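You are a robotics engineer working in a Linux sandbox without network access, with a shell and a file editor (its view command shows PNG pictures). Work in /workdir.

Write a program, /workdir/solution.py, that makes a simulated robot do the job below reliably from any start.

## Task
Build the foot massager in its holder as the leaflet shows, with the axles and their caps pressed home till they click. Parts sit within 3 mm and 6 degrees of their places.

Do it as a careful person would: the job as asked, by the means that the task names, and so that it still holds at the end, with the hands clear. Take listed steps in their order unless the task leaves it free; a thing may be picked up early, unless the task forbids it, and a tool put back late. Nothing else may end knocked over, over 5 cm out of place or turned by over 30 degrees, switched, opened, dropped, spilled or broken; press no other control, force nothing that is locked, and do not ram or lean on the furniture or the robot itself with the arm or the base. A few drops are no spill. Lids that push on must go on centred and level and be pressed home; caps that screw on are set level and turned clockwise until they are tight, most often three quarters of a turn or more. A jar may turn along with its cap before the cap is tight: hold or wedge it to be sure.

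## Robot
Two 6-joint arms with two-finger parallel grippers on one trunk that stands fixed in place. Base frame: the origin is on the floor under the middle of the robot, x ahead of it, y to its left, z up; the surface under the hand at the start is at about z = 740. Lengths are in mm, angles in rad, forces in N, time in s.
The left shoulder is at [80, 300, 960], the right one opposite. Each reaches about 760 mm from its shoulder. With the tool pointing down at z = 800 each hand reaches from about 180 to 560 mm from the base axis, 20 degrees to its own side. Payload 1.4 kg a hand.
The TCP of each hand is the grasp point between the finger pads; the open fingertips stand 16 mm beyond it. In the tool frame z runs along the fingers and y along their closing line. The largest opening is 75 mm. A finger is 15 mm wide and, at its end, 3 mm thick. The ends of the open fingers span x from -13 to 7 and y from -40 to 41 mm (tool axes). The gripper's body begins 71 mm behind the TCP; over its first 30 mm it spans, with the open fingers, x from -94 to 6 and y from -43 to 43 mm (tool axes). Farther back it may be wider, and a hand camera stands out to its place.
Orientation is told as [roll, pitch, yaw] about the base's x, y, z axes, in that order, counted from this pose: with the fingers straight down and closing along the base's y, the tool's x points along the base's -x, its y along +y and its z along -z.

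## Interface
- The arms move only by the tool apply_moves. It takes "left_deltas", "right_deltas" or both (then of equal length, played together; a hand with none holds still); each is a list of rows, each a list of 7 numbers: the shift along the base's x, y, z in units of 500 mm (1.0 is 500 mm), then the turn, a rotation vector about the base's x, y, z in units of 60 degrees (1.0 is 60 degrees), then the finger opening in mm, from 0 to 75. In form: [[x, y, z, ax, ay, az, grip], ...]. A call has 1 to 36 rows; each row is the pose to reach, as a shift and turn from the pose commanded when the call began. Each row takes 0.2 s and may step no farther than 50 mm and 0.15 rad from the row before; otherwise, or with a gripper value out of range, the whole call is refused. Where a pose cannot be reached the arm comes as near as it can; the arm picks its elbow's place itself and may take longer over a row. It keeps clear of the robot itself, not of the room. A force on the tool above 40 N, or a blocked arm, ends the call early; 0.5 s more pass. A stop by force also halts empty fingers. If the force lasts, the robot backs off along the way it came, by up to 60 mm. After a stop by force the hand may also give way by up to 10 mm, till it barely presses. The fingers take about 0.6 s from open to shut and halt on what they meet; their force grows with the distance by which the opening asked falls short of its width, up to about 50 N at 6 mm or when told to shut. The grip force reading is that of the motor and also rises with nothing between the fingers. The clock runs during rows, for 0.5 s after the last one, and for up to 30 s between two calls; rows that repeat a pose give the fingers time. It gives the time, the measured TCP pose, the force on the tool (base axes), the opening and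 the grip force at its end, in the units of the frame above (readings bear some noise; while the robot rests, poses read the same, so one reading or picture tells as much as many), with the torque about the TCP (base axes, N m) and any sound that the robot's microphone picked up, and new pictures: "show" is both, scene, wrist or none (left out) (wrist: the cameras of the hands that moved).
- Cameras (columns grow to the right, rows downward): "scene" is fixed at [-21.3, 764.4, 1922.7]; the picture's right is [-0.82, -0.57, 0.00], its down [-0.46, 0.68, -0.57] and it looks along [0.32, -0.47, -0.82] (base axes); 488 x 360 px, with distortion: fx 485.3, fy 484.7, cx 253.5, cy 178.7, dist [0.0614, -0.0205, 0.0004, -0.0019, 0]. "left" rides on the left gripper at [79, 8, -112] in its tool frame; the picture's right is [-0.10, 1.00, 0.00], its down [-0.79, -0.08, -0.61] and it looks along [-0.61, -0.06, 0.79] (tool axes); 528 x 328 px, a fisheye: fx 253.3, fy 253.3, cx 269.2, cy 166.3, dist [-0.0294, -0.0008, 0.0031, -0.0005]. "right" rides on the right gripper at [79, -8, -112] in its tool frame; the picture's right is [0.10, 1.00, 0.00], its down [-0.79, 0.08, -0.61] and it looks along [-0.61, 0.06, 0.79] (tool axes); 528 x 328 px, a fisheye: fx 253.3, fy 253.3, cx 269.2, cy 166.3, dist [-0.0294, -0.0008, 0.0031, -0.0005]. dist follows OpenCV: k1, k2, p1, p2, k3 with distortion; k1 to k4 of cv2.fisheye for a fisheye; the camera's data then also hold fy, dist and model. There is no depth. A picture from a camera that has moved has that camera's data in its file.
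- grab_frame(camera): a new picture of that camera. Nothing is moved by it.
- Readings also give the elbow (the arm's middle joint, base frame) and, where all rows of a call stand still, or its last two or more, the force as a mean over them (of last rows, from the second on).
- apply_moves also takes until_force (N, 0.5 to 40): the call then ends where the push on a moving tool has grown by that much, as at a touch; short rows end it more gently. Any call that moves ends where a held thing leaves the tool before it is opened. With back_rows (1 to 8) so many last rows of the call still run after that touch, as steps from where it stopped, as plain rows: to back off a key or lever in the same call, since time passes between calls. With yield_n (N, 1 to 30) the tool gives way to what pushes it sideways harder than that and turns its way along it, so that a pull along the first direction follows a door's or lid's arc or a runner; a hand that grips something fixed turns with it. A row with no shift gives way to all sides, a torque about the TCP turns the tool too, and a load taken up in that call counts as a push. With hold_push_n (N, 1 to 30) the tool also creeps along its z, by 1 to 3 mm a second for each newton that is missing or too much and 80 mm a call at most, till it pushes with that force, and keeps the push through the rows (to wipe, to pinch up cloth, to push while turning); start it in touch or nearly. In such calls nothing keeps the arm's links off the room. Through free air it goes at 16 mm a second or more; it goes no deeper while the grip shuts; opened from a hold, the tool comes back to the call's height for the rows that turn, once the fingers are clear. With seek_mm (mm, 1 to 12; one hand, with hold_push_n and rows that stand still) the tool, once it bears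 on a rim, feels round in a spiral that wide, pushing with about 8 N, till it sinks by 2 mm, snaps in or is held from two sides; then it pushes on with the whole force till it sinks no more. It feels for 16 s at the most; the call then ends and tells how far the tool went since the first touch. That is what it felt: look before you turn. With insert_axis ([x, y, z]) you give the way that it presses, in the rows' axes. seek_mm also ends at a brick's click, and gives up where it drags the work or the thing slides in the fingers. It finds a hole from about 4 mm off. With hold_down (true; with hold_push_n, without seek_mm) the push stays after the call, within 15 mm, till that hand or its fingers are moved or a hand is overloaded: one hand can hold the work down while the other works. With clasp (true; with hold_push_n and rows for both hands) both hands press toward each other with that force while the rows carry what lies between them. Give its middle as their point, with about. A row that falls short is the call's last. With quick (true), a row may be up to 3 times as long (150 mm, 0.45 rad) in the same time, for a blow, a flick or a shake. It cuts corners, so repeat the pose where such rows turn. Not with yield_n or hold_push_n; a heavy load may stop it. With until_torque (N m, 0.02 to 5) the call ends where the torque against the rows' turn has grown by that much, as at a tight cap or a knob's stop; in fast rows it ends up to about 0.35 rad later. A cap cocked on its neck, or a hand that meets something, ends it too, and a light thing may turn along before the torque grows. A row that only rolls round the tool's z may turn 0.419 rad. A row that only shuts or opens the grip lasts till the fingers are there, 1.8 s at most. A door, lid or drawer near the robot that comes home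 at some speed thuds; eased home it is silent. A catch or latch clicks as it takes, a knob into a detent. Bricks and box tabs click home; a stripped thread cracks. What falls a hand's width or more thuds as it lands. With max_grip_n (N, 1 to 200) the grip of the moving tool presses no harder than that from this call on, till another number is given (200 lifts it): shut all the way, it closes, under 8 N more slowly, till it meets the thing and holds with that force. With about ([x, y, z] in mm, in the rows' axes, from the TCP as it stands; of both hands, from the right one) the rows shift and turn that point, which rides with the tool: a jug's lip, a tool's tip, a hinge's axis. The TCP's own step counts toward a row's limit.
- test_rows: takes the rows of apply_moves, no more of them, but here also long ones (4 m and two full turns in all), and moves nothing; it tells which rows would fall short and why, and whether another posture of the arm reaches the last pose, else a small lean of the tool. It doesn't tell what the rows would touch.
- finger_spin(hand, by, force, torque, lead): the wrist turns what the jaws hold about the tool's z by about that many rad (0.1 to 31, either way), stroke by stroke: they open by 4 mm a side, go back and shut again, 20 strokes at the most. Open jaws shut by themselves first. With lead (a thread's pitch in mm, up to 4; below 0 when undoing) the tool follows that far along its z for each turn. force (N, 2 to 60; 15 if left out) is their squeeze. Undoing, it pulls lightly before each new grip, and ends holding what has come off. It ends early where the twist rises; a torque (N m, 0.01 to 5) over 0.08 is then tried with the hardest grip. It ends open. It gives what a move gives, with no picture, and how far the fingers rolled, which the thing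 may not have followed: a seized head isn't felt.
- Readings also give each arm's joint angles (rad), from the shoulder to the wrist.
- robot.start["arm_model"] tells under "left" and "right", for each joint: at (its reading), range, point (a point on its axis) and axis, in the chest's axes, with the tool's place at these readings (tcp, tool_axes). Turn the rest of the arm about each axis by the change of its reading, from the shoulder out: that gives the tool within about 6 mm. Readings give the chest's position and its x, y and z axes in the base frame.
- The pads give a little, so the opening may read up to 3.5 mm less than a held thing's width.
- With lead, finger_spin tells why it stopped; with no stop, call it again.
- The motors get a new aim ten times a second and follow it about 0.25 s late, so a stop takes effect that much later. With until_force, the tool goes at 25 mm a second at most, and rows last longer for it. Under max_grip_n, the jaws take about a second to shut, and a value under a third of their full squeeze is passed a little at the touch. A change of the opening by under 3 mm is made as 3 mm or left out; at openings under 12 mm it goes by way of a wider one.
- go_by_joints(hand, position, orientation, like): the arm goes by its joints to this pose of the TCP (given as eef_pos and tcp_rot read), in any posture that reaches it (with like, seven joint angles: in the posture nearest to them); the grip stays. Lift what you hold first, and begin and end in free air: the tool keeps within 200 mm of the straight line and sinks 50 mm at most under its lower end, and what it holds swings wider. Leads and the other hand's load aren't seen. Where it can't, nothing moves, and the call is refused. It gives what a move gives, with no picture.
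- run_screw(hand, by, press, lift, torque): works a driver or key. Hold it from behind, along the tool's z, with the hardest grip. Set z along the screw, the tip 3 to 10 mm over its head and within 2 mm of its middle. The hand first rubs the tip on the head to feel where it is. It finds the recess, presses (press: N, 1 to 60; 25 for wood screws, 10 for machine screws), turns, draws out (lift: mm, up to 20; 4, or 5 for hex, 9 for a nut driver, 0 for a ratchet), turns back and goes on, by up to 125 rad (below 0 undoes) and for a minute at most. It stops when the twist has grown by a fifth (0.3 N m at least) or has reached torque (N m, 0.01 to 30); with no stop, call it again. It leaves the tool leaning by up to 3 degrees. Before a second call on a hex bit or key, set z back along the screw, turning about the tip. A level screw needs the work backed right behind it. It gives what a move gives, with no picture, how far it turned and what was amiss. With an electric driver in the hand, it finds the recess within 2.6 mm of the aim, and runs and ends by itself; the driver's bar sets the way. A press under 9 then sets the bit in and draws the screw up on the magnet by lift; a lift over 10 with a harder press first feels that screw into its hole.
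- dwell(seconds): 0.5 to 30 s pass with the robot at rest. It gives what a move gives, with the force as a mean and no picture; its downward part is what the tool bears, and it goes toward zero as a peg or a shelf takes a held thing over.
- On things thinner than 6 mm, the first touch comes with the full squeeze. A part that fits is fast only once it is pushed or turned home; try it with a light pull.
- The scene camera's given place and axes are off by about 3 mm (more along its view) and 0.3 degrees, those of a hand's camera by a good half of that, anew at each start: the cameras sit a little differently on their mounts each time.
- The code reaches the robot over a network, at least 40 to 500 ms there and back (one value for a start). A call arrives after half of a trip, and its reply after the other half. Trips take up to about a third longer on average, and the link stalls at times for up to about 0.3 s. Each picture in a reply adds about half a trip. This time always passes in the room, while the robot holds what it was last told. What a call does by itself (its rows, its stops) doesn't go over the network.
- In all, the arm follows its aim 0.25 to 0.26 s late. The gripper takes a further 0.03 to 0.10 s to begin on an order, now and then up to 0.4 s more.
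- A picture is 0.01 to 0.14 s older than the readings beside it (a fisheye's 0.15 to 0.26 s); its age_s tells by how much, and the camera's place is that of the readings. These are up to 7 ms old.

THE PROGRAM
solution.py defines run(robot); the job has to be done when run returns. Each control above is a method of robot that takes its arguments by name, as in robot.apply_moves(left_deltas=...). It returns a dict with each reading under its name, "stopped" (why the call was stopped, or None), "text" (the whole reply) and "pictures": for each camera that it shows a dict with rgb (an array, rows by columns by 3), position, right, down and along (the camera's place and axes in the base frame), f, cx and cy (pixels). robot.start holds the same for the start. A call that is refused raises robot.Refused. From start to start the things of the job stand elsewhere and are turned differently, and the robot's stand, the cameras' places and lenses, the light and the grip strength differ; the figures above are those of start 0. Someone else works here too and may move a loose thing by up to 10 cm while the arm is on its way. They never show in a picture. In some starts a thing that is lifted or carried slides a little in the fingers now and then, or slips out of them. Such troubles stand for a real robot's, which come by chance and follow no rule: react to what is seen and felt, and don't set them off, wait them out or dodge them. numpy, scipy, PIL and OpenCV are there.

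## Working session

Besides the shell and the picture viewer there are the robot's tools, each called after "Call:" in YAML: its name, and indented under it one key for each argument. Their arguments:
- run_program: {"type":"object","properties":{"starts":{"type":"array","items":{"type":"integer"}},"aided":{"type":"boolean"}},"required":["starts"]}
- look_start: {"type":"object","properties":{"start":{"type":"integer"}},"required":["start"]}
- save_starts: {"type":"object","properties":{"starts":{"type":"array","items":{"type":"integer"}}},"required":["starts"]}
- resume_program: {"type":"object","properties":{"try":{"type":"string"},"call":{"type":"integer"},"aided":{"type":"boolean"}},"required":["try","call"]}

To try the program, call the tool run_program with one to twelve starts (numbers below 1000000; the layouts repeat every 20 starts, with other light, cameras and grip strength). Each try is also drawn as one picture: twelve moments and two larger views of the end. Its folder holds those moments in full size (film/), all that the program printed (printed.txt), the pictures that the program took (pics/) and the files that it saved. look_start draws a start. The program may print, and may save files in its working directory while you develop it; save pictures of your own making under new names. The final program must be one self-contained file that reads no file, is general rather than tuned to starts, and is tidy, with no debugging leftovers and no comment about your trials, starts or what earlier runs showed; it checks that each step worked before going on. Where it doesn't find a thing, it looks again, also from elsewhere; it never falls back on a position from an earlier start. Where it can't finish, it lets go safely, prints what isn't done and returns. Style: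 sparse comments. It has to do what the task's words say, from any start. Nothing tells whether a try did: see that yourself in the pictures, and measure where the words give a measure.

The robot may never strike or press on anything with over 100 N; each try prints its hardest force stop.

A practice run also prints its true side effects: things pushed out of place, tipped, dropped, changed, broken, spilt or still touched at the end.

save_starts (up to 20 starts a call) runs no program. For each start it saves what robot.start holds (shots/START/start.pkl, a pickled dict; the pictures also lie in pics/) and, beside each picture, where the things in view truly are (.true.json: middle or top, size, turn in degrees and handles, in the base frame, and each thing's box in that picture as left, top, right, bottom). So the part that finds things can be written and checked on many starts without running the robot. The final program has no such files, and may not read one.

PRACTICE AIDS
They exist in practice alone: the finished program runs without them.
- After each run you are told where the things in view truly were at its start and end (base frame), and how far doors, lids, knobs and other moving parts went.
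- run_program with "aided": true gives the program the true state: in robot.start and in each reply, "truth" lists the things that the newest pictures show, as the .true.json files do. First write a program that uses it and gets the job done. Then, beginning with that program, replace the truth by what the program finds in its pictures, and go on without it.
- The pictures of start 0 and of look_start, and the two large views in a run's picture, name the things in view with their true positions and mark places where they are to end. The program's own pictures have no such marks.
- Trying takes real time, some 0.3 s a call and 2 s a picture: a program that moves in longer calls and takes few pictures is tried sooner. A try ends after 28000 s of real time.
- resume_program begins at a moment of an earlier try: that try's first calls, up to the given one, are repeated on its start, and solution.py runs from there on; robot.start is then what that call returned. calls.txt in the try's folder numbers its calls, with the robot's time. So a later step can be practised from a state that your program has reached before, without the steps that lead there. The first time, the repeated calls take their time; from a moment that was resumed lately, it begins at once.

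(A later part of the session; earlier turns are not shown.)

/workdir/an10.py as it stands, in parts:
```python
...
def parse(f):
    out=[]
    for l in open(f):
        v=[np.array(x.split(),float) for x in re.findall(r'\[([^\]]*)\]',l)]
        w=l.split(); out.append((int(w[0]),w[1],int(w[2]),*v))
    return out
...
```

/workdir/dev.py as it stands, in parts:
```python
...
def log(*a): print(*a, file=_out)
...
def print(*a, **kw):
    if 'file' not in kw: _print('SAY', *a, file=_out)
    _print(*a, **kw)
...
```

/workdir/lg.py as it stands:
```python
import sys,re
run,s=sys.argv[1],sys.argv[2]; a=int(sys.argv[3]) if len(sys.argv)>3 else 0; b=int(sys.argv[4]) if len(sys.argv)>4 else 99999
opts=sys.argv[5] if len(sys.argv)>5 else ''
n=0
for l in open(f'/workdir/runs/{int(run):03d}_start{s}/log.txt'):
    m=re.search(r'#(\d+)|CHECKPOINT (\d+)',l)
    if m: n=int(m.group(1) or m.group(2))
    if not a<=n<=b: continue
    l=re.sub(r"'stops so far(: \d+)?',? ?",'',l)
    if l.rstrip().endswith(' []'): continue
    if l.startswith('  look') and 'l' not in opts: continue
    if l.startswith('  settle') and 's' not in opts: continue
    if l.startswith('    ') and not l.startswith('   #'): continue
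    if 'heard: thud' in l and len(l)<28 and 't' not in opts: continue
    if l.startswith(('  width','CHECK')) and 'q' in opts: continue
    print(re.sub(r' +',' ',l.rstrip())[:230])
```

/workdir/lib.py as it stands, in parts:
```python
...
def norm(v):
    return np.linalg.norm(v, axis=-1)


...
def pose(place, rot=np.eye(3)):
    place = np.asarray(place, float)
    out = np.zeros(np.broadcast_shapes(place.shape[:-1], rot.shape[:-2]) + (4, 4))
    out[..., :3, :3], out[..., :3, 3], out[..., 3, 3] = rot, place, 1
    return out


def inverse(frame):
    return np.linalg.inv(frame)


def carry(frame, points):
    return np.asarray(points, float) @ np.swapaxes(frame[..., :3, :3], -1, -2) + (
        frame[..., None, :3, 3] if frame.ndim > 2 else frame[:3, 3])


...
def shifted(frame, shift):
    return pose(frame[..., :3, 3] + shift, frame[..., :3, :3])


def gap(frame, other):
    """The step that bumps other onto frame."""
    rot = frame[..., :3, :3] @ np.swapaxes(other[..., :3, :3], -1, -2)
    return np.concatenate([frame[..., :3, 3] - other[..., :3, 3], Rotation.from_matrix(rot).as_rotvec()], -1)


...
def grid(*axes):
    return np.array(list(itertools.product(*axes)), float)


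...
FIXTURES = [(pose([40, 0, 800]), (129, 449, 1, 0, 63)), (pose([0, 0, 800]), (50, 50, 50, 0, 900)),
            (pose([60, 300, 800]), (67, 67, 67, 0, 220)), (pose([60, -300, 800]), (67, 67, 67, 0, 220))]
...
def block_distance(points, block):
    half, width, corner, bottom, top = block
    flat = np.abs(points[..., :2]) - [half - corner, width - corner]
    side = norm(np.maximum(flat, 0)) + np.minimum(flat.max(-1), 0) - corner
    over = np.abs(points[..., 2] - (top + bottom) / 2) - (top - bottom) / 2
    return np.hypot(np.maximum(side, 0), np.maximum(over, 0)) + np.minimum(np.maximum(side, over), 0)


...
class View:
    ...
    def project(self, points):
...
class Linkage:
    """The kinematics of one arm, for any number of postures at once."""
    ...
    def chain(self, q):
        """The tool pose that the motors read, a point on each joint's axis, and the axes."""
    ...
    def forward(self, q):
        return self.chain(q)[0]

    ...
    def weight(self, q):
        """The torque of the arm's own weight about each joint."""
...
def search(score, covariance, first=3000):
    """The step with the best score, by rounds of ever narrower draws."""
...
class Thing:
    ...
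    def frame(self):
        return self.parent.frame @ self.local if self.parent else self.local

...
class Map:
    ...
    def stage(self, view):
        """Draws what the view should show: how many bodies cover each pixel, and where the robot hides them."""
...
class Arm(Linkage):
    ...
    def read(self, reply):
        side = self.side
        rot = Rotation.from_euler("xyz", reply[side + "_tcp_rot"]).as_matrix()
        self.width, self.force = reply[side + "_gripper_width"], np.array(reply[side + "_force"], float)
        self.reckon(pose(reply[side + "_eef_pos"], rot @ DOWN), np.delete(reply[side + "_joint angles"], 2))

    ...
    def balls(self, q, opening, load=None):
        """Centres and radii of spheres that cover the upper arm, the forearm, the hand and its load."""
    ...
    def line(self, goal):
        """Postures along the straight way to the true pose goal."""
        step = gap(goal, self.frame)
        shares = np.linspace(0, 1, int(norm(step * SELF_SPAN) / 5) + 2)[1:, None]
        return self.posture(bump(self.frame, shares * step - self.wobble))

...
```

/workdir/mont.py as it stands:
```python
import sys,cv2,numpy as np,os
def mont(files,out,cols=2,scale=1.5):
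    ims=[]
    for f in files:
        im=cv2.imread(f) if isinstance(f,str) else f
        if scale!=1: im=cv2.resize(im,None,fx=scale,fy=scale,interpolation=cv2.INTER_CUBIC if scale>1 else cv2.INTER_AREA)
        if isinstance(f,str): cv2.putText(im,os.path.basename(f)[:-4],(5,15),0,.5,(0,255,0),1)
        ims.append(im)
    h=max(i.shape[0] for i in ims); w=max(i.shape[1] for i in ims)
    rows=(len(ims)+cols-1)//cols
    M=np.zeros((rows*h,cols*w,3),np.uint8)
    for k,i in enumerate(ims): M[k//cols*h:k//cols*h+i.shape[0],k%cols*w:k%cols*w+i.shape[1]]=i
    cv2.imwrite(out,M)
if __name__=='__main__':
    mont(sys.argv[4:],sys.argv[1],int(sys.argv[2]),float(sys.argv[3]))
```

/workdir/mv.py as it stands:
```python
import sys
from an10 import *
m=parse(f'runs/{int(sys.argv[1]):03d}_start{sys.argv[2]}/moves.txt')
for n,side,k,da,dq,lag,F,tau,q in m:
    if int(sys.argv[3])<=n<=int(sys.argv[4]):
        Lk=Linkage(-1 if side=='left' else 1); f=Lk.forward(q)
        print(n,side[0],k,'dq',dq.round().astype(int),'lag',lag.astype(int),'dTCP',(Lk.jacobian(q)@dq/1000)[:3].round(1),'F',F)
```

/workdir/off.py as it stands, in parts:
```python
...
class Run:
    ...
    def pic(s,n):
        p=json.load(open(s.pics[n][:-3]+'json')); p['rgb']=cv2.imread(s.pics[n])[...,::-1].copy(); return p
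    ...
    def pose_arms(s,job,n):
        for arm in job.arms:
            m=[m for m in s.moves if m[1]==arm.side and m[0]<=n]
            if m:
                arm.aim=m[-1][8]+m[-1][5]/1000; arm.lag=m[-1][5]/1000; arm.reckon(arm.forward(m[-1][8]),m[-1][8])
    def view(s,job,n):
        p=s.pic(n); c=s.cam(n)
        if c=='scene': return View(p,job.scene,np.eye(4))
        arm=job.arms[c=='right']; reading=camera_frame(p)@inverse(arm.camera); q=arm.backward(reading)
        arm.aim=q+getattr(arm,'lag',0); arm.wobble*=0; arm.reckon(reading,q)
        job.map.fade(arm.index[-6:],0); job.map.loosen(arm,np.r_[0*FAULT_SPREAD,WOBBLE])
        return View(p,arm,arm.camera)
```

View /workdir/v/m.png

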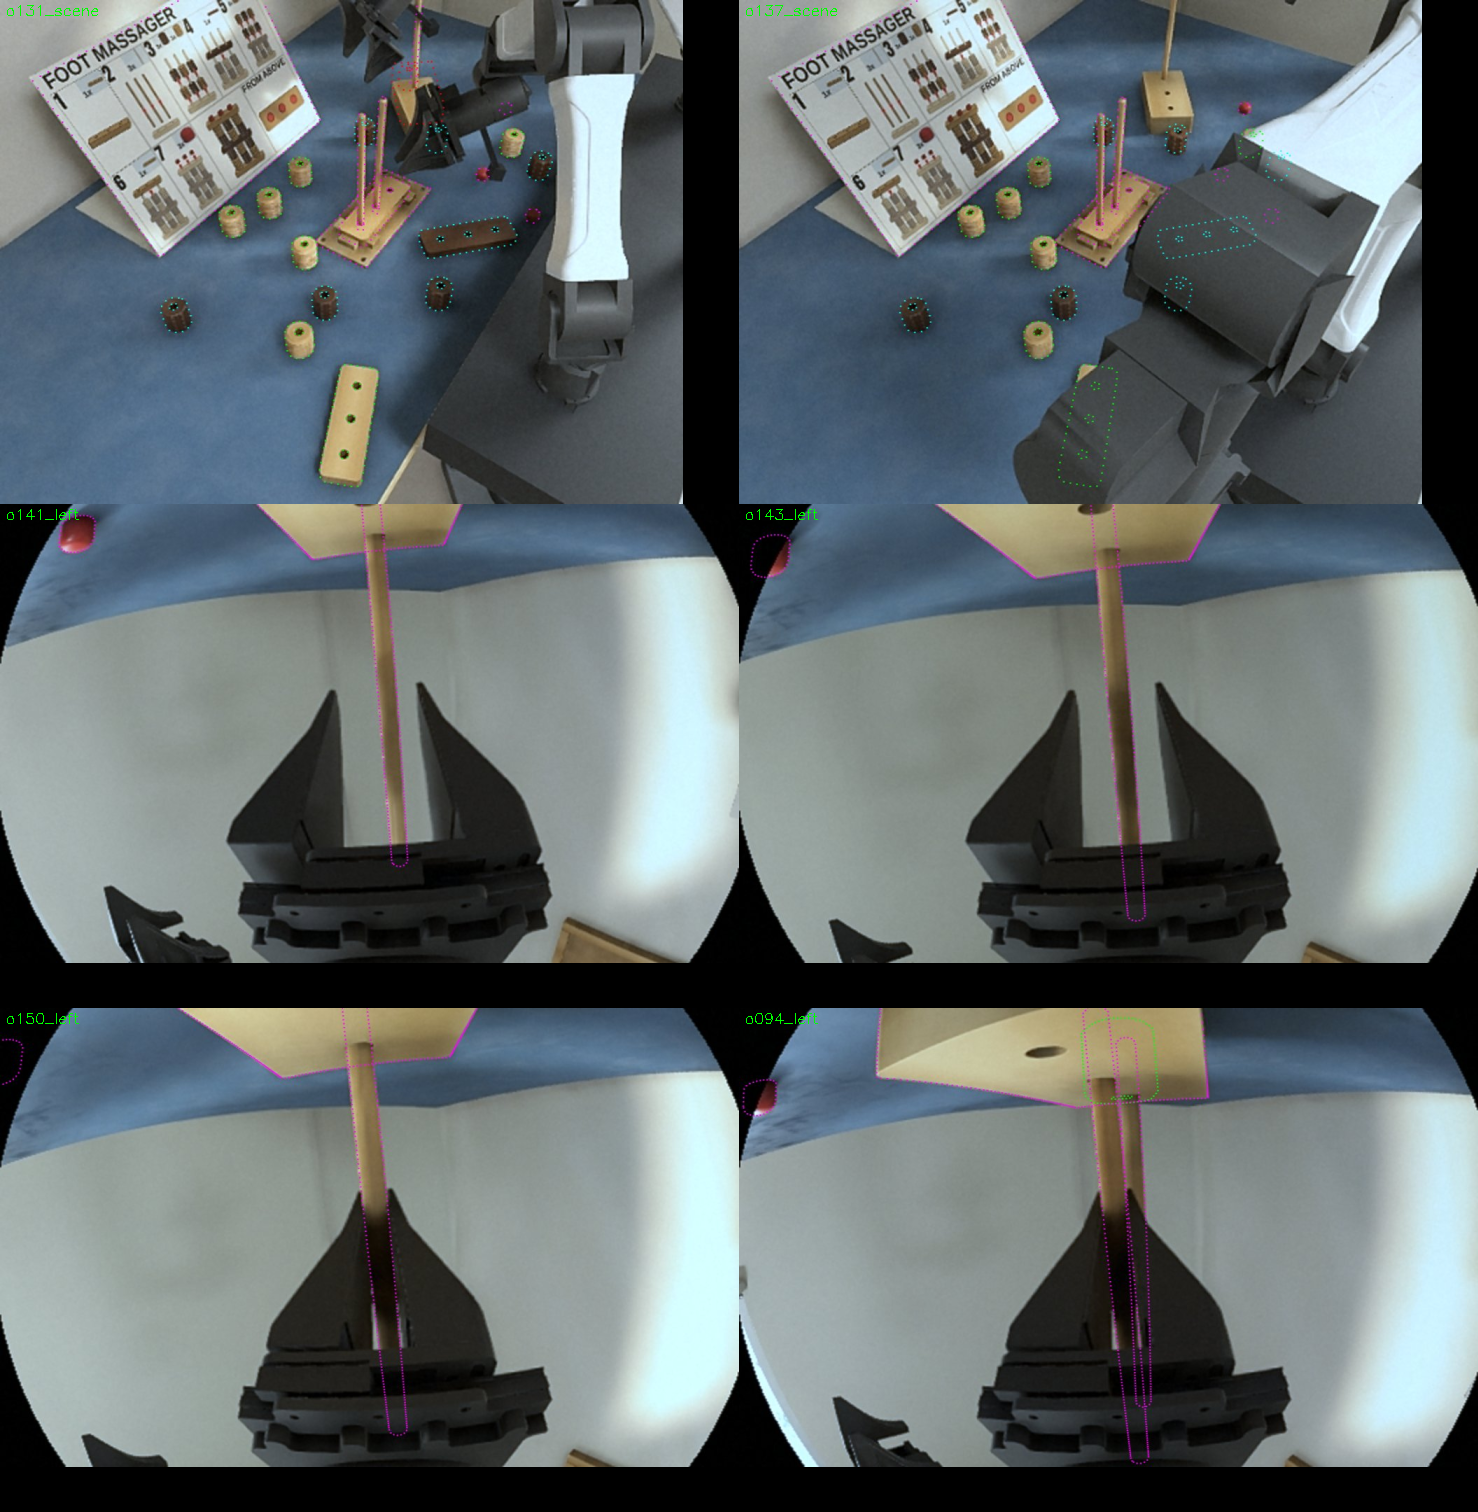

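```bash
cd /workdir && cat an10.py | head -30; cat > t19.py <<'EOF'
# axle lifts: rise and pitch error
import glob,re,sys
from an10 import *
for d in sorted(glob.glob('runs/0[23]*_start*')):
    if int(d[5:8])<int(sys.argv[1]): continue
    try: m=parse(d+'/moves.txt'); L=open(d+'/log.txt').read().split('\n')
    except Exception as e: continue
    axle=False;n=0;out=[]
    for l in L:
        k=re.search(r'#(\d+)',l)
        if k: n=int(k.group(1))
        if l.startswith('PLAN'): axle='axle' in l; side=l.split('hole')[1].split()[1]
        if l.startswith('  width') and axle:
            axle=False
            mv=[x for x in m if x[0]>n][:4]; q0=[x for x in m if x[0]<n and x[1]==side][-1][8]
            Lk=Linkage(-1 if side=='left' else 1); f0=Lk.forward(q0); s=''
            for x in mv:
                if x[1]!=side or x[2]>12: break
                g=gap(Lk.forward(x[8]),f0)
                if norm(g[:2])>25: break
                s+=' %3.0f/%2.0f/%3.0f F%4.1f'%(g[2],norm(g[:2]),1000*(x[8]-q0)[1:4].sum(),x[6][2])
            out.append('   %3d el%.2f r%3.0f wr%+.1f'%(n,q0[2],norm((f0[:3,3]-Lk.base)[:2]),q0[4]-1.57)+s)
    print(d[5:]); print('\n'.join(out))
EOF
python3 t19.py 26
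```

```text
from dbg import *
import re,glob
def parse(f):
    out=[]
    for l in open(f):
        v=[np.array(x.split(),float) for x in re.findall(r'\[([^\]]*)\]',l)]
        w=l.split(); out.append((int(w[0]),w[1],int(w[2]),*v))
    return out
if __name__=='__main__':
  ok=[]
  for d in sorted(glob.glob('runs/01[78]_start*')):
    m=parse(d+'/moves.txt')
    for i,(n,side,k,da,dq,lag,F,tau,q) in enumerate(m):
        Lk=Linkage(-1 if side=='left' else 1)
        def meas(q,lag):
            g=gap(Lk.forward(q+lag/1000),Lk.forward(q)); return np.r_[norm(g[:3]),norm(g[3:])*1000,np.abs(lag).max()].round()
        if abs(lag).max()>330: ok.append(meas(q,lag))
        p=m[i-1]
        if i and abs(lag).max()==0 and abs(p[5]).max()>200 and abs(da).max()>200:
            print(d[5:],n,k,'last ok',meas(p[8],p[5]),'blocked',meas(p[8],p[5]+p[3]),p[5]+p[3],'tau',tau[1:4])
  ok=np.array(ok)
  for k in range(3): print(ok[np.argsort(-ok[:,k])[:4]])
026_start24
    46 el1.96 r469 wr-0.9  47/ 2/ 10 F-2.8
026_start28
    35 el0.78 r731 wr-0.1  36/ 3/ 30 F-3.8  43/ 1/ 10 F-0.6  43/ 2/ 10 F-0.8
    77 el0.97 r727 wr+0.0  46/ 1/ 20 F-3.5  46/ 7/ 10 F-1.8  44/ 7/ 10 F-2.3
   119 el0.72 r734 wr-0.1  39/ 3/ 30 F-3.3  45/ 2/ 10 F-1.5  45/ 8/ 10 F-2.7
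026_start30
    49 el1.89 r511 wr+0.8  43/ 4/ 30 F-3.5  46/ 1/ 10 F-2.6
    81 el1.77 r519 wr+0.8  46/ 6/ 20 F-3.1  45/ 6/ 30 F-3.6  50/ 4/ 10 F-2.1
   113 el1.93 r532 wr+0.6  44/ 3/ 20 F-3.2  51/ 1/ -0 F-2.9
026_start31
    49 el1.24 r649 wr-0.4  41/ 7/ 30 F-2.8  44/ 1/ 10 F-1.8  44/ 6/ 10 F-1.1
    84 el1.10 r670 wr-0.3  46/ 3/ 20 F-3.8  45/ 2/ 10 F-1.3  50/ 1/ -0 F-2.9
   119 el0.96 r695 wr-0.0  47/ 1/ 10 F-3.0  44/ 6/ 10 F-0.9  51/ 2/  0 F-1.2
026_start32
    32 el1.27 r582 wr-0.9  49/ 2/ 10 F-3.2
    67 el1.39 r584 wr-0.8  49/ 1/ 10 F-2.9  48/ 3/ 20 F-1.9
   295 el1.64 r591 wr-0.3  43/ 5/ 30 F-3.3  48/ 1/ 10 F-2.6
026_start33
    32 el2.03 r444 wr+0.8  47/ 4/ 20 F-2.3
    64 el1.96 r446 wr+0.9  48/ 1/ 10 F-4.1
   102 el2.16 r460 wr+0.7  45/ 4/ 30 F-3.9
027_start30

028_start34
    32 el1.29 r616 wr-0.6  48/ 2/ 10 F-3.5  48/ 2/ 10 F-2.8  52/ 6/ -0 F-1.6
    76 el1.32 r651 wr-0.3  43/ 3/ 20 F-2.9  43/ 8/ 20 F-3.2  47/ 7/ 10 F-3.1
   110 el2.32 r415 wr+0.7  55/ 2/-10 F-3.9
028_start35
    33 el1.26 r644 wr-0.4  41/ 3/ 30 F-3.0  42/ 1/ 20 F-0.9  40/ 2/ 20 F-1.8
    74 el1.71 r500 wr+0.9  53/ 1/ -0 F-2.9
   112 el2.03 r504 wr-0.5  45/ 4/ 20 F-2.7
028_start36
    32 el0.97 r696 wr+0.0  44/ 3/ 10 F-3.1  40/ 5/ 30 F-2.8  46/ 2/ 10 F-2.7
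    73 el2.03 r458 wr+0.9  46/ 4/ 20 F-3.4
   109 el2.19 r461 wr-0.7  46/ 5/ 20 F-2.5  49/ 2/  0 F-3.2
029_start37
    34 el0.92 r707 wr-0.1  42/ 2/ 20 F-2.6  53/ 1/-10 F-2.6  53/ 1/-10 F-2.6
    85 el0.78 r734 wr+0.0  43/ 2/ 20 F-2.2  45/ 1/ 10 F-2.5
   121 el2.08 r506 wr-0.6  49/ 5/ 10 F-4.1  48/ 5/ 10 F-0.8
029_start38
    32 el2.00 r458 wr+0.8  48/ 4/ 20 F-2.6
    78 el1.90 r461 wr+0.9  47/ 2/ 20 F-3.4
   111 el2.09 r472 wr+0.7  50/ 4/ 10 F-3.4
029_start39
    32 el1.16 r588 wr+0.8  47/ 6/ 20 F-3.7  52/ 6/  0 F-2.8
    67 el1.28 r589 wr+0.8  49/ 7/ 10 F-3.0  54/ 6/ 10 F-0.7
   109 el1.62 r595 wr+0.3  43/ 5/ 30 F-4.2  48/ 6/  0 F-1.6
029_start49
    50 el1.18 r652 wr-0.5  47/ 1/ 10 F-2.4  45/ 3/ 20 F-3.2  47/ 1/ 10 F-1.3
    90 el2.09 r482 wr-0.7  49/ 2/ 10 F-2.6
   137 el2.21 r459 wr-0.6  48/ 2/ 10 F-3.3
029_start55
    33 el1.31 r638 wr-0.4  38/ 9/ 40 F-3.3  46/ 6/ 10 F-3.5
    69 el1.27 r674 wr-0.1  46/ 2/ 20 F-3.1  50/ 1/ -0 F-2.2  48/ 1/ 10 F-2.1
   112 el2.05 r503 wr-0.5  43/ 6/ 30 F-3.1
029_start56
    34 el0.99 r692 wr+0.0  38/ 4/ 30 F-2.9  37/ 3/ 20 F-1.6  37/ 3/ 20 F-2.7
    80 el2.02 r457 wr+0.9  48/ 3/ 20 F-3.3
   122 el2.20 r460 wr-0.7  46/ 5/ 20 F-3.0
030_start56

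031_start40
    60 el1.69 r571 wr-0.6  50/ 2/ 10 F-2.7
   105 el1.45 r614 wr-0.5  43/ 4/ 20 F-3.2  42/ 6/ 30 F-3.8  45/ 7/ 10 F-3.1
   142 el1.28 r652 wr-0.3  42/ 2/ 20 F-3.4  48/ 2/ 10 F-2.7  50/ 0/  0 F-2.3
031_start41
    58 el1.29 r661 wr+0.1  46/ 6/ 20 F-3.0  54/ 2/-10 F-0.4
    94 el0.98 r710 wr-0.2  11/12/ 90 F-6.1  11/12/ 90 F-5.4  15/10/ 80 F-4.8
   150 el0.77 r722 wr-0.0  10/13/100 F-5.6  12/11/ 90 F-6.1  18/ 8/ 70 F-5.3
031_start42
    51 el1.28 r627 wr-0.5  42/ 7/ 20 F-2.5  45/ 1/  0 F-3.5
    86 el1.25 r665 wr-0.2  41/ 3/ 20 F-4.2  46/ 7/ 10 F-2.3  48/ 1/ -0 F-2.0
   127 el2.32 r409 wr+0.7  48/ 3/ 20 F-3.3
031_start43
    33 el1.81 r507 wr+0.9  48/ 1/ 10 F-2.0
    67 el1.85 r522 wr+0.8  47/ 2/ 20 F-2.8
   102 el1.93 r540 wr-0.4  46/ 3/ 20 F-2.5
031_start44
    32 el2.00 r468 wr-0.9  50/ 1/ 10 F-2.3
    78 el2.08 r471 wr-0.8  49/ 5/ 10 F-3.3
   118 el2.07 r486 wr+0.7  48/ 3/ 20 F-4.0
031_start45
    32 el1.64 r572 wr-0.6  43/ 5/ 20 F-2.5  45/ 4/ 20 F-2.9
    69 el1.62 r605 wr-0.6  44/ 3/ 20 F-3.5  48/ 1/ 10 F-2.2
   110 el1.43 r641 wr-0.0  39/ 6/ 30 F-3.5  41/ 6/ 20 F-1.6  39/ 6/ 30 F-3.2
031_start46
    33 el1.75 r519 wr+0.8  52/ 1/ -0 F-3.1
    69 el1.71 r540 wr+0.7  46/ 3/ 20 F-2.0
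   101 el1.70 r565 wr+0.4  46/ 4/ 20 F-3.1  50/ 6/ 10 F-3.0  51/ 0/ -0 F-3.1
031_start47
    34 el1.95 r572 wr+0.2  41/ 4/ 30 F-3.3  46/ 2/ 10 F-2.5
    98 el1.98 r568 wr+0.1  51/ 2/ 10 F-3.0  58/ 1/-20 F-1.8
   155 el1.71 r575 wr+0.7  49/ 3/ 20 F-3.6  52/ 0/  0 F-2.4
```

```bash
cd /workdir && python3 lg.py 31 40 0 9999 q | grep -v registered | grep -n -B7 -A4 "SAY Try" | cut -c1-200
```

```text
62- #645 ['heard: snap']
63- pressed #646 True [34] [ 1.3 -0.4 -9.4] [1.4 0.3] 1.6 F [ 0.7 -0.6 0.3]
64- trued #649 1 [ 0.6 -0.5] F [ 1.7 -1.1 -0.2]
65-PLAN #652 the cap at 201 mm over hole 2 left [328. 55. 740.] [ 0.03 -0.71 -0.71]
66- #653 ['the left forearm leant on something, up to 8 N', 'the left forearm leant on something, up to 8 N']
67- #655 ['the left forearm leant on something, up to 8 N', 'the left forearm leant on something, up to 8 N']
68- #657 ['the left forearm leant on something, up to 11 N', 'stopped in row 31 (left hand): the arm was blocked (forearm on something outside); the commanded pose is now the measured one', 'the left 
69:SAY Trying again: the left arm was stopped (stopped in row 31 (left hand): the arm was blocked (forearm on something outside); the commanded pose is now the measured one).
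70-PLAN #661 the cap at 201 mm over hole 2 right [ 416. -344. 740.] [ 0.45 -0.46 -0.77]
71- dipped #688 [-0.1 -1. -7.9] [-1.7 -2.9] F [-3.5 -2.5 0.6]
72- trued #695 5 [-0.4 -0.7] F [2.6 3. 3.6]
73- dipped #695 [-0.4 -0.7 -7.9] [-0.4 -0.7] F [2.6 3. 3.6]
74- #697 ['heard: snap']
75- pressed #698 True [30] [ 0.1 0.6 -9. ] [0.1 0.6] 1.1 F [-0.8 -0.2 1.6]
76-PLAN #703 the cap at 201 mm over hole 1 left [328. 55. 740.] [ 0.03 -0.71 -0.71]
77- #705 ['the left forearm leant on something, up to 7 N', 'the left forearm leant on something, up to 7 N']
78- #707 ['the left forearm leant on something, up to 8 N', 'the left forearm leant on something, up to 8 N']
79- #708 ['the left forearm leant on something, up to 7 N', 'the left forearm leant on something, up to 7 N']
80:SAY Trying again: the left arm was held back.
81-PLAN #710 the cap at 201 mm over hole 1 right [328. 54. 740.] [-0.15 0.55 -0.82]
82- #712 ['the right forearm leant on something, up to 7 N', 'the right forearm leant on something, up to 7 N']
83- #714 ['the right forearm leant on something, up to 7 N', 'the right forearm leant on something, up to 7 N']
84- #716 ['the right forearm leant on something, up to 10 N', 'stopped in row 29 (right hand): the arm was blocked (forearm on something outside); the commanded pose is now the measured one', 'the rig
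85:SAY Trying again: the right arm was stopped (stopped in row 29 (right hand): the arm was blocked (forearm on something outside); the commanded pose is now the measured one).
86-PLAN #720 the cap at 201 mm over hole 1 right [330. 55. 740.] [ 0.13 0.75 -0.64]
87- dipped #746 [-0.7 -0.1 -8.4] [ 0. -3.9] F [-2.1 -2.8 -0.7]
88- trued #749 1 [0.8 0.8] F [ 0.5 -1.7 -0.3]
89- dipped #749 [ 0.8 0.8 -9.2] [0.8 0.8] F [ 0.5 -1.7 -0.3]
```

```bash
cd /workdir && grep -c "leant" runs/0[23]*/log.txt | grep -v ":0"; grep -h "leant" runs/0[23]*/log.txt | grep -o "the [a-z]* [a-z ]* leant on [a-z ]*" | sort | uniq -c; python3 lg.py 31 40 648 724 l | cut -c1-170; python3 mv.py 31 40 650 724; ls runs/031_start40/film runs/031_start40/o6[5-9]* runs/031_start40/o7[0-2]*
```

```text
runs/022_start2/log.txt:1
runs/029_start39/log.txt:1
runs/031_start40/log.txt:9
     12 the left forearm leant on something
     10 the right forearm leant on something
 look #648 left moved [-0.2 -0.4 0.4] 0.13deg sup 985005506409500899005 load [ 6.6 1. 18.1] [-40.2 -0.7 -40.4] 0.55 1.1s
 look #648 right moved [-0.1 0.1 0. ] 0.04deg sup 98505506409500899005 1.2s
 registered thing [0.9 0. 2.5] [-1. -0. -1.2]
 trued #649 1 [ 0.6 -0.5] F [ 1.7 -1.1 -0.2]
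CHECKPOINT 651 clock 1364.1 wall 2019 cpu 158
 look #652 scene moved [0. 0. 0.] 0.00deg sup 99990000000800000000005 0.3s
PLAN #652 the cap at 201 mm over hole 2 left [328. 55. 740.] [ 0.03 -0.71 -0.71]
 #653 ['the left forearm leant on something, up to 8 N', 'the left forearm leant on something, up to 8 N']
 look #654 left moved [ 1.5 0.3 -0.4] 0.26deg sup 0099000600390330000700 0.5s
 #655 ['the left forearm leant on something, up to 8 N', 'the left forearm leant on something, up to 8 N']
 look #656 left moved [-0.3 -1.2 0.6] 0.19deg sup 008900000009000000200 0.6s
 #657 ['the left forearm leant on something, up to 11 N', 'stopped in row 31 (left hand): the arm was blocked (forearm on something outside); the commanded pose is now th
SAY Trying again: the left arm was stopped (stopped in row 31 (left hand): the arm was blocked (forearm on something outside); the commanded pose is now the measured one)
CHECKPOINT 660 clock 1390.9 wall 2149 cpu 162
 look #661 scene moved [ 0. -0. -0.] 0.00deg sup 56900000000800000000005 0.4s
PLAN #661 the cap at 201 mm over hole 2 right [ 416. -344. 740.] [ 0.45 -0.46 -0.77]
 look #663 right moved [-1.9 -0.4 -0.2] 0.19deg sup 99 0.2s
 look #665 right moved [ 2.3 -1.1 -1. ] 0.51deg sup 89 0.2s
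 look #669 right moved [ 1.1 -1.1 -0. ] 0.15deg sup 98 load [ 9.2 1.5 16.6] [-37. -0.3 -43.3] 0.88 0.2s
 width 20.5 in hand [ 9.16 1.52 16.63] [-0.65 -0.01 -0.76] 0.88
 look #676 right moved [ 0.3 -0.8 1.3] 0.56deg sup 690086600090706065 load [ 8.4 1.7 17.9] [-37. -0.3 -43.3] 0.67 0.8s
 look #676 left moved [-0.6 -0.3 -0.3] 0.22deg sup 6900086060009706065 0.8s
 look #680 right moved [-1.2 1.1 -0.2] 0.05deg sup 59008606000900959095 load [ 8.5 1.7 17.7] [-37. -0.3 -43.3] 1.00 1.0s
 look #680 left moved [-0.2 0.1 0.1] 0.03deg sup 5900086060009959095 1.0s
 look #685 right moved [-0.1 -0.2 0.2] 0.03deg sup 79008604000900958095 load [ 8.6 1.7 17.6] [-37. -0.3 -43.3] 0.93 1.0s
 look #685 left moved [-0.2 0.2 0.1] 0.03deg sup 7900086040009958095 1.1s
 dipped #688 [-0.1 -1. -7.9] [-1.7 -2.9] F [-3.5 -2.5 0.6]
 look #690 right moved [-0.5 0.6 -0. ] 0.04deg sup 58000705200900969085 load [ 8.6 1.7 17.6] [-37. -0.3 -43.3] 0.83 0.8s
 look #690 left moved [-0.1 0.1 0. ] 0.01deg sup 5800007052009969085 0.9s
 trued #695 5 [-0.4 -0.7] F [2.6 3. 3.6]
 dipped #695 [-0.4 -0.7 -7.9] [-0.4 -0.7] F [2.6 3. 3.6]
 #697 ['heard: snap']
 pressed #698 True [30] [ 0.1 0.6 -9. ] [0.1 0.6] 1.1 F [-0.8 -0.2 1.6]
 look #700 right moved [ 0.4 -0.4 0.1] 0.10deg sup 79000607300900959055 load [10.7 1.7 19.9] [-37. -0.3 -43.3] 0.50 1.0s
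 look #700 left moved [-0. 0.1 0.1] 0.01deg sup 7900006073009959055 1.1s
CHECKPOINT 702 clock 1472.6 wall 2522 cpu 172
 look #703 scene moved [ 0. 0. -0.] 0.00deg sup 00900000000800000000003 0.4s
PLAN #703 the cap at 201 mm over hole 1 left [328. 55. 740.] [ 0.03 -0.71 -0.71]
 #705 ['the left forearm leant on something, up to 7 N', 'the left forearm leant on something, up to 7 N']
 look #706 left moved [ 0.6 -0.9 -0.1] 0.14deg sup 009900060049003000050 0.5s
 #707 ['the left forearm leant on something, up to 8 N', 'the left forearm leant on something, up to 8 N']
 #708 ['the left forearm leant on something, up to 7 N', 'the left forearm leant on something, up to 7 N']
SAY Trying again: the left arm was held back.
CHECKPOINT 709 clock 1494.5 wall 2589 cpu 175
 look #710 scene moved [ 0. 0. -0.] 0.00deg sup 56900000000800000000005 0.4s
PLAN #710 the cap at 201 mm over hole 1 right [328. 54. 740.] [-0.15 0.55 -0.82]
 #712 ['the right forearm leant on something, up to 7 N', 'the right forearm leant on something, up to 7 N']
 look #713 right moved [ 0.7 0.1 -0.7] 0.40deg sup 808000500382000000060 0.5s
 #714 ['the right forearm leant on something, up to 7 N', 'the right forearm leant on something, up to 7 N']
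 registered right [-1. 2.2 0.5] [ 0.2 -0.3 1.4]
 look #715 right moved [-0.2 2.9 -0.1] 0.60deg sup 107000000085000000082 0.6s
 #716 ['the right forearm leant on something, up to 10 N', 'stopped in row 29 (right hand): the arm was blocked (forearm on something outside); the commanded pose is now 
SAY Trying again: the right arm was stopped (stopped in row 29 (right hand): the arm was blocked (forearm on something outside); the commanded pose is now the measured on
CHECKPOINT 719 clock 1528.2 wall 2722 cpu 182
 look #720 scene moved [-0. 0. -0.] 0.00deg sup 00900000000000000000001 0.4s
PLAN #720 the cap at 201 mm over hole 1 right [330. 55. 740.] [ 0.13 0.75 -0.64]
 registered right [ 0.2 -6.5 0.6] [-0. 1.1 1.5]
 look #722 right moved [ 1.5 -1.8 1.2] 0.67deg sup 6080001000980005000400 0.5s
 look #724 right moved [ 0.2 -0.5 0.7] 0.08deg sup 7080000000840000000200 0.5s
650 l 1 dq [1 0 0 0 0 2] lag [ -1  -2   0   2  -8 -11] dTCP [-0.2 -0.4 -0.1] F [ 1.6 -1.5  0.2]
651 l 5 dq [  -1    0 -131  138    0   -2] lag [  1  21 -27  29   0   1] dTCP [-1.7  1.8 32.2] F [-3.2  1.8 -2.4]
653 l 32 dq [  -35   272   653  -880 -1180 -1515] lag [  4  28  20 -15  10  10] dTCP [-160.9  -57.1  -95.4] F [1.  0.9 3.7]
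655 l 3 dq [  -4   61    9 -193  -12   -8] lag [  2  62  30  58 -15 -17] dTCP [ 21.  -12.3  -1.8] F [ 0.4 -0.9  4.9]
657 l 30 dq [ -2  21   1 -70   5   8] lag [0 0 0 0 0 0] dTCP [ 9.2 -3.7  0.3] F [-0.1 -1.3  0.2]
660 l 6 dq [   0 -141  -28  168    0   -1] lag [ -2 -24 -26  31  -1   0] dTCP [-3.9  2.2 39.8] F [ 0.2 -0.4 -3.4]
662 r 22 dq [-416  139  735   22 1030 1650] lag [-9 19  3 11 19 21] dTCP [-322.5 -269.4 -173. ] F [-0.4  0.5  2.6]
664 r 3 dq [  -2  102    0 -112    4   14] lag [ -6  19 -13 -27  17  14] dTCP [  5.2  -0.7 -24.8] F [-2.   0.1  2.3]
666 r 7 dq [  5  24   0 -17   1  10] lag [  7  22  -1 -31  21  15] dTCP [-0.6  2.  -6.6] F [ 0.1 -0.9  2. ]
667 r 5 dq [  3   0   0 -13  13  -4] lag [-1  0  0  1 -4 -1] dTCP [ 2.7 -0.8  1.7] F [-0.1 -0.2  1. ]
668 r 1 dq [0 0 0 0 0 0] lag [-1  0  0  1 -4 -1] dTCP [0.1 0.  0.1] F [ 0.1 -0.5  0.4]
670 r 7 dq [  -1 -180  -33  212    1    0] lag [  0 -25 -26  33   0   0] dTCP [-6.5 -0.6 51. ] F [-0.1  0.6 -2.9]
671 l 24 dq [-956 -312 -736 1523  665  818] lag [ -7  16 -32  29  18  14] dTCP [-377.1  189.4  248.1] F [-3.5 -2.2 -3.7]
672 r 19 dq [  835   398 -1505   934  -291  -438] lag [  1  23 -12  24 -15 -19] dTCP [-334.8  351.6  212.8] F [-1.6 -3.3 -0.7]
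673 l 10 dq [  361     9   621 -1272  -486   305] lag [  7  24  15 -34 -16  19] dTCP [   2.5 -220.9  -23.5] F [0.9 0.8 2.3]
674 l 1 dq [-3 -2  0 -5 -1  2] lag [ 3  2  0  5  1 -2] dTCP [0.9 1.1 1.4] F [ 1.2 -0.2 -1.2]
677 r 6 dq [ -11  -66  208 -154    2   -9] lag [ -6 -40  16 -30  -1 -17] dTCP [  1.   -9.2 -24.2] F [4.1 7.7 2.9]
678 r 2 dq [ 2  0  6 -7  0 -3] lag [-2  0 -7  7  0  3] dTCP [-0.3  0.9 -1.3] F [1.4 2.5 0.4]
681 r 5 dq [  0   0 -12   0  12  15] lag [ 0  0  5  0  0 -1] dTCP [2.4 0.9 4.8] F [2.4 2.5 1.2]
682 r 5 dq [0 0 0 0 0 4] lag [0 0 0 5 0 0] dTCP [-0.3  0.2 -0.3] F [-1.7 -1.2 -1.2]
683 r 5 dq [ 0  0  0  2  0 -6] lag [0 0 0 2 0 2] dTCP [-0.  -0.7 -0.2] F [-0.7 -1.1 -0.1]
686 r 7 dq [ 0 24  0  0  2  0] lag [ 0 29  0  0 -2  0] dTCP [  0.5   0.5 -12.5] F [-1.2 -1.3  0.9]
687 r 1 dq [0 0 0 0 0 0] lag [-1 32  0  0 -2  0] dTCP [-0.   0.  -0.1] F [-1.3 -1.9  1.7]
688 r 1 dq [ 0  8 -3  2  0  0] lag [ 0 26  2 -2 -2  0] dTCP [ 0.4  0.1 -3.5] F [-3.5 -2.5  0.6]
691 r 5 dq [-1 -2  0  0 -6  0] lag [ 1  2  0  5 -9  0] dTCP [-0.4  0.4  0.7] F [-0.4  0.7  0.9]
692 r 5 dq [ 1  0  0  0 -3  0] lag [ -1   0   0   5 -10   0] dTCP [-0.7  0.7  0.1] F [-0.3 -1.2 -0.2]
693 r 5 dq [-1  0 -2  2  2 17] lag [ 1  0  2  2 -2  3] dTCP [ 0.1 -0.   0.1] F [-2.6 -2.5 -1.1]
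694 r 5 dq [ -1   0   0   1  -7 -16] lag [ 1  0  0  4 -3  4] dTCP [-0.  -0.4 -0.1] F [-1.8 -1.5  0.6]
695 r 5 dq [ 0 -1  2  0 -4  0] lag [ 0  1 -2  4 -6  0] dTCP [-0.7  0.2 -0.1] F [2.6 3.  3.6]
696 r 6 dq [ 2  2  2  4  0 -2] lag [ -2  50  34  83 -15   2] dTCP [-1.3 -0.2 -2.3] F [1.6 2.3 8.9]
697 r 3 dq [-2  1  2  2 -3 -2] lag [  0  69  47 115 -19   4] dTCP [-0.1 -1.1 -1.6] F [-1.9 -0.4  8.7]
698 r 5 dq [ 2 -4  0 -6  4  4] lag [-2  2 -1  3 -2 -2] dTCP [0.3 1.6 2.7] F [-0.8 -0.2  1.6]
701 r 1 dq [-1  1 -1  0 -1  0] lag [-2  1  0  3 -1 -2] dTCP [ 0.3 -0.  -0.1] F [-2.5 -3.  -2.6]
702 r 4 dq [  -1   37 -196  159    2   -1] lag [  1  40 -46  44  -2   1] dTCP [-1.9 -3.7 32. ] F [-5.3 -6.2 -4.3]
704 r 20 dq [-1306  -739   768   360  -220  -283] lag [ -1 -16  14  21 -17 -14] dTCP [-399.3 -172.1  -20.6] F [ 3.7 -1.1  1.9]
705 l 26 dq [  595   360   158  -162  -182 -1122] lag [ 14  35   7 -18  20  17] dTCP [-189.3 -135.1 -132. ] F [0.9 0.5 2.6]
707 l 3 dq [   2   73    8 -220    0    3] lag [10 56 23 80  1 -2] dTCP [ 23.5 -14.5  -2.9] F [-0.5  0.7  5.5]
708 l 4 dq [-4 -4  0 -2  0 -1] lag [4 4 0 2 0 1] dTCP [2.3 0.6 1.9] F [-0.9  0.7  0.1]
709 l 6 dq [  -5 -139  -47  196    0   -2] lag [ -6 -24  -9   7   0   1] dTCP [-2.2  3.5 41.6] F [ 0.1 -1.  -3.5]
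711 l 23 dq [-944 -299 -742 1440  669  810] lag [ -9  18 -25   8  14  17] dTCP [-361.4  201.4  244.1] F [-2.7 -1.9 -3.7]
712 r 26 dq [1235  673  195 -975 -508 -930] lag [  7  38 -25  -2   9  13] dTCP [-424.4  430.5 -253.9] F [-2.  -3.8  1.4]
714 r 3 dq [  -2   35    2 -138  -18   -1] lag [  1  61  31  45 -17   2] dTCP [15.4 18.5 -4.4] F [-1.2  0.   4.4]
716 r 28 dq [ -4   0   0 -16   0  12] lag [0 0 0 0 0 0] dTCP [3.2 1.2 1.2] F [-0.3 -0.8  0.2]
719 r 6 dq [  0 -81 -38 117  -2   0] lag [  0 -33 -26  36   0  -2] dTCP [-1.8 -1.3 37.9] F [ 0.3 -0.7 -2.1]
721 r 6 dq [  -8  -49  459 -667   67  497] lag [  5  14  13 -40  18  27] dTCP [-39.9 -34.4 -25.7] F [ 0.8 -0.4  1.2]
723 r 2 dq [   5   90    6 -103    7   10] lag [  8  19  17 -38  18  17] dTCP [ -1.3   0.6 -25.9] F [ 0.9 -0.9  2. ]
runs/031_start40/o652_scene.jpg
runs/031_start40/o654_left.jpg
runs/031_start40/o656_left.jpg
runs/031_start40/o661_scene.jpg
runs/031_start40/o663_right.jpg
runs/031_start40/o665_right.jpg
runs/031_start40/o669_right.jpg
runs/031_start40/o676_left.jpg
runs/031_start40/o676_right.jpg
runs/031_start40/o680_left.jpg
runs/031_start40/o680_right.jpg
runs/031_start40/o685_left.jpg
runs/031_start40/o685_right.jpg
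runs/031_start40/o690_left.jpg
runs/031_start40/o690_right.jpg
runs/031_start40/o700_left.jpg
runs/031_start40/o700_right.jpg
runs/031_start40/o703_scene.jpg
runs/031_start40/o706_left.jpg
runs/031_start40/o710_scene.jpg
runs/031_start40/o713_right.jpg
runs/031_start40/o715_right.jpg
runs/031_start40/o720_scene.jpg
runs/031_start40/o722_right.jpg
runs/031_start40/o724_right.jpg
runs/031_start40/o727_right.jpg

runs/031_start40/film:
00_0s.png
01_73s.png
02_151s.png
03_285s.png
04_490s.png
05_628s.png
06_798s.png
07_984s.png
08_1279s.png
09_1391s.png
10_1495s.png
11_1618s.png
```

```bash
cd /workdir && grep "leant" runs/022_start2/log.txt runs/029_start39/log.txt | cut -c1-250; cat > t20.py <<'EOF'
from off import *
import sys
R=Run(int(sys.argv[1]),int(sys.argv[2]))
for n in map(int,sys.argv[3:]):
    job=R.job(n); m=[m for m in R.moves if m[0]==n][0]
    arm=job.arms[m[1]=='right']; q=m[8]
    f,p,a=arm.chain(q)
    print(n,m[1],'q',q.round(2),'elbow',p[2].round(),'wp',p[3].round(),'wr',p[4].round(),'tcp',f[:3,3].round(),'z',f[:3,2].round(2),'x',f[:3,0].round(2))
    c,r=arm.balls(q,42)
    out=[]
    for name,fr,b in [(t.kind.name,t.frame,t.kind.block) for t in job.map.things]+[('fix%d'%k,*x) for k,x in enumerate(FIXTURES)]:
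        d=block_distance(carry(inverse(fr),c),b)-r
        k=d[5:].argmin()+5
        if d[k]<25: out.append('%s ball%d %s %.0f'%(name,k,c[k].round(),d[k]))
    print('    ','; '.join(out))
EOF
python3 t20.py 31 40 653 655 657 705 707 712 714 716 721 723; python3 mont.py v/m.png 2 1.5 runs/031_start40/film/09_1391s.png runs/031_start40/film/10_1495s.png
```

```text
runs/022_start2/log.txt:   #605 ['the right forearm leant on something, up to 6 N', 'the right forearm leant on something, up to 6 N']
runs/029_start39/log.txt:   #749 ['the right forearm leant on something, up to 6 N', 'the right forearm leant on something, up to 6 N']
653 left q [ 0.52  0.35  2.36 -0.09  0.91 -0.81] elbow [ 156.  245. 1208.] wp [ 292.  167. 1011.] wr [324. 149. 946.] tcp [328.  58. 800.] z [ 0.04 -0.73 -0.68] x [-0.04  0.68 -0.73]
     
655 left q [ 0.52  0.41  2.37 -0.29  0.9  -0.82] elbow [ 169.  238. 1202.] wp [293. 167. 994.] wr [332. 145. 935.] tcp [351.  43. 798.] z [ 0.1  -0.78 -0.62] x [ 0.05  0.63 -0.78]
     middle rail ball83 [380.  70. 854.] 11; end board ball13 [332. 145. 935.] 22; holder ball21 [378.  40. 782.] 16; knobbed roller ball83 [380.  70. 854.] 19; cap ball20 [331.  38. 777.] 19; knobbed roller ball81 [378.  55. 872.] 18; ribbed roller ball90 [371.  55. 908.] 25; ribbed roller ball115 [376. 103. 852.] 22; ribbed roller ball85 [381.  85. 837.] 19
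657 left q [ 0.52  0.43  2.37 -0.36  0.9  -0.81] elbow [ 173.  235. 1200.] wp [293. 167. 989.] wr [335. 143. 933.] tcp [360.  38. 798.] z [ 0.13 -0.79 -0.6 ] x [ 0.08  0.61 -0.79]
     middle rail ball83 [386.  67. 855.] 5; end board ball13 [335. 143. 933.] 19; holder ball21 [387.  34. 784.] 17; knobbed roller ball83 [386.  67. 855.] 12; cap ball20 [340.  32. 777.] 23; knobbed roller ball83 [386.  67. 855.] 12; ribbed roller ball95 [377.  62. 898.] 20; ribbed roller ball115 [382. 100. 852.] 16; ribbed roller ball13 [335. 143. 933.] 24; ribbed roller ball115 [382. 100. 852.] 14; ribbed roller ball69 [386.  64. 815.] 19
705 left q [ 0.51  0.34  2.37 -0.1   0.9  -0.81] elbow [ 154.  247. 1209.] wp [ 291.  171. 1011.] wr [324. 152. 948.] tcp [329.  60. 803.] z [ 0.04 -0.74 -0.68] x [-0.04  0.67 -0.74]
     
707 left q [ 0.52  0.41  2.38 -0.32  0.9  -0.81] elbow [ 169.  238. 1202.] wp [291. 168. 993.] wr [331. 145. 935.] tcp [352.  42. 798.] z [ 0.11 -0.78 -0.61] x [ 0.06  0.62 -0.78]
     middle rail ball83 [380.  70. 855.] 11; end board ball13 [331. 145. 935.] 22; holder ball21 [379.  39. 783.] 17; knobbed roller ball83 [380.  70. 855.] 20; cap ball20 [333.  37. 777.] 20; knobbed roller ball81 [379.  55. 873.] 18; ribbed roller ball115 [376. 103. 853.] 21; ribbed roller ball85 [382.  85. 838.] 18
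712 right q [ 0.79  0.63  1.79  0.37  1.06 -0.94] elbow [ 184. -175. 1173.] wp [ 329.  -28. 1029.] wr [347. -10. 960.] tcp [334.  48. 798.] z [-0.14  0.56 -0.82] x [ 0.21 -0.79 -0.57]
     middle rail ball84 [373.  34. 848.] 19; end board ball13 [347. -10. 960.] 22
714 right q [ 0.79  0.66  1.79  0.24  1.04 -0.94] elbow [ 188. -171. 1169.] wp [ 331.  -27. 1018.] wr [353.  -4. 952.] tcp [348.  67. 795.] z [-0.09  0.62 -0.78] x [ 0.25 -0.74 -0.63]
     middle rail ball84 [385.  50. 846.] 7; end board ball13 [353.  -4. 952.] 13; holder ball20 [371.  82. 784.] 20; knobbed roller ball84 [385.  50. 846.] 14; cap ball21 [326.  70. 779.] 21; knobbed roller ball84 [385.  50. 846.] 18
716 right q [ 0.79  0.66  1.79  0.22  1.04 -0.93] elbow [ 188. -171. 1169.] wp [ 331.  -27. 1018.] wr [354.  -3. 952.] tcp [351.  70. 797.] z [-0.08  0.63 -0.77] x [ 0.25 -0.73 -0.63]
     middle rail ball84 [387.  52. 847.] 5; end board ball13 [354.  -3. 952.] 12; holder ball20 [374.  85. 785.] 20; knobbed roller ball84 [387.  52. 847.] 11; cap ball21 [328.  74. 780.] 23; knobbed roller ball84 [387.  52. 847.] 15; ribbed roller ball101 [378.  57. 884.] 25
721 right q [ 0.78  0.53  2.21 -0.33  1.1  -0.43] elbow [ 169. -192. 1188.] wp [276. -86. 986.] wr [312. -51. 931.] tcp [323.  44. 787.] z [ 0.1   0.74 -0.66] x [-0.13 -0.65 -0.75]
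     cap ball20 [348.  51. 776.] 19
723 right q [ 0.78  0.62  2.22 -0.44  1.11 -0.42] elbow [ 183. -178. 1175.] wp [276. -87. 959.] wr [311. -51. 904.] tcp [325.  43. 761.] z [ 0.12  0.74 -0.66] x [-0.13 -0.65 -0.75]
     cap ball20 [350.  50. 751.] 7
```

View /workdir/v/m.png

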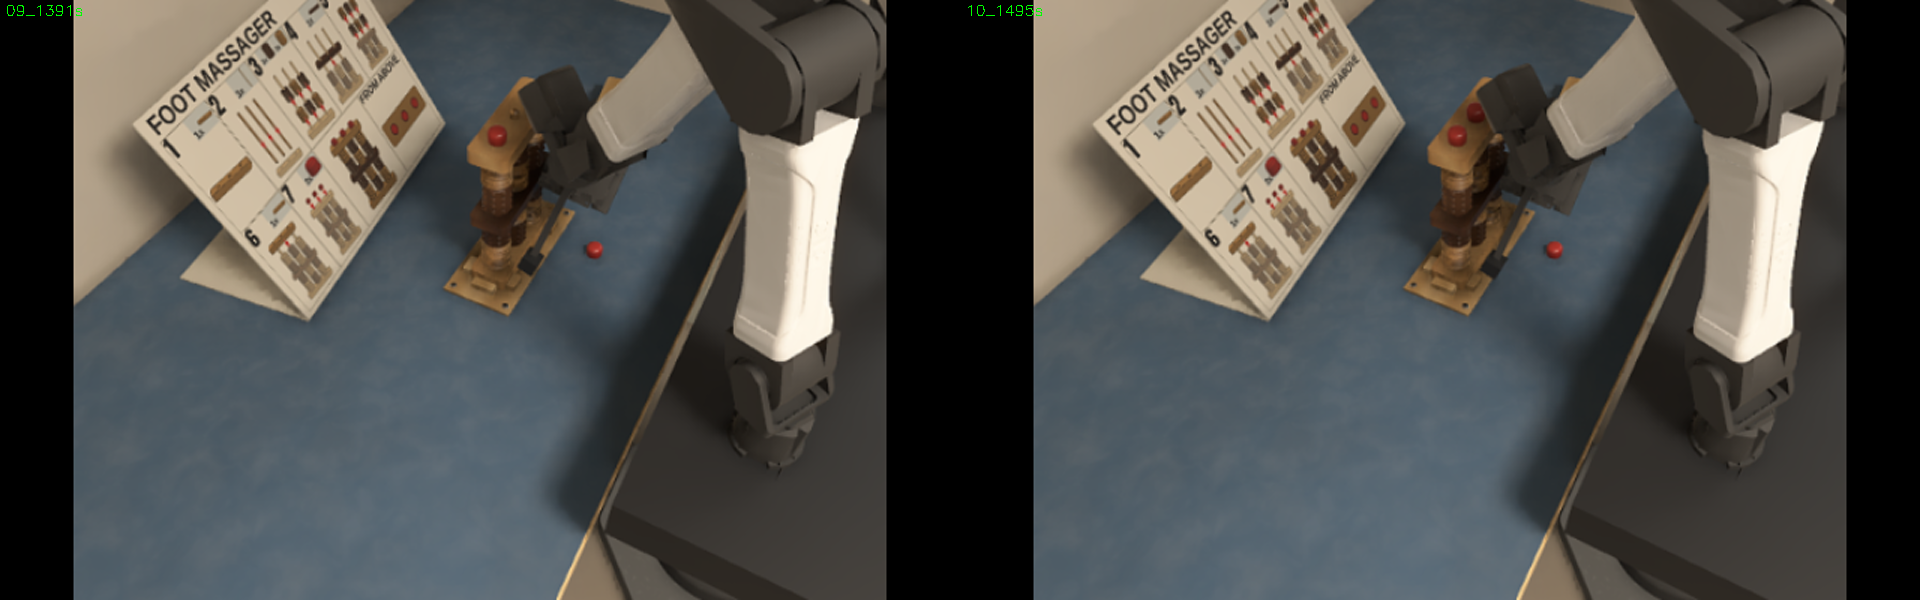

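```bash
cd /workdir && cat > t21.py <<'EOF'
from off import *
import sys
from mont import mont
def wristframe(arm,q):
    f,p,a=arm.chain(q); x=-arm.sign*a[4]; y=a[3]
    return pose(p[4],np.c_[x,y,np.cross(x,y)])
BOX=eval(sys.argv[1])
ims=[]
for spec in sys.argv[2:]:
    run,st,n,side=spec.split(','); R=Run(run,st); n=int(n)
    job=R.job(n); R.pose_arms(job,n); v=R.view(job,n); job.map.stage(v); arm=job.arms[side=='r']
    k=4; im=cv2.resize(np.clip((R.pic(n)['rgb'][...,::-1]/255.)**0.6*255,0,255).astype(np.uint8),None,fx=k,fy=k,interpolation=cv2.INTER_CUBIC)
    P=lambda p: np.rint((v.project(p)+.5)*k-.5).astype(int)
    q=arm.q+arm.faults[:6]; q[1:5]+=arm.faults[17:21]*arm.weight(arm.q)[1:5]
    W=shifted(wristframe(arm,q),arm.faults[12:15])
    c,r=arm.balls(arm.q,int(arm.width))
    for ci,ri in zip(c,r):
        if ri>17: cv2.circle(im,tuple(P(ci).tolist()),int(ri/((ci-v.eye)@v.frame[:3,2])*v.focal[0]*k),(0,200,255),1,cv2.LINE_AA)
    C=grid(*BOX)
    for i in range(8):
        for j in range(i):
            if (C[i]!=C[j]).sum()==1: cv2.line(im,tuple(P(carry(W,C[i])).tolist()),tuple(P(carry(W,C[j])).tolist()),(0,255,0),1,cv2.LINE_AA)
    m=P(W[:3,3]); im=cv2.copyMakeBorder(im,300,300,300,300,0)[m[1]+20:m[1]+580,m[0]+20:m[0]+580]
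    ims.append(im)
mont(ims,'v/m.png',3,1)
EOF
python3 t21.py "((30,90),(-28,28),(-28,28))" 31,40,661,l 31,40,710,l 31,40,720,r 31,40,652,l 31,40,703,r 31,41,85,l
```

```text
(no output)
```

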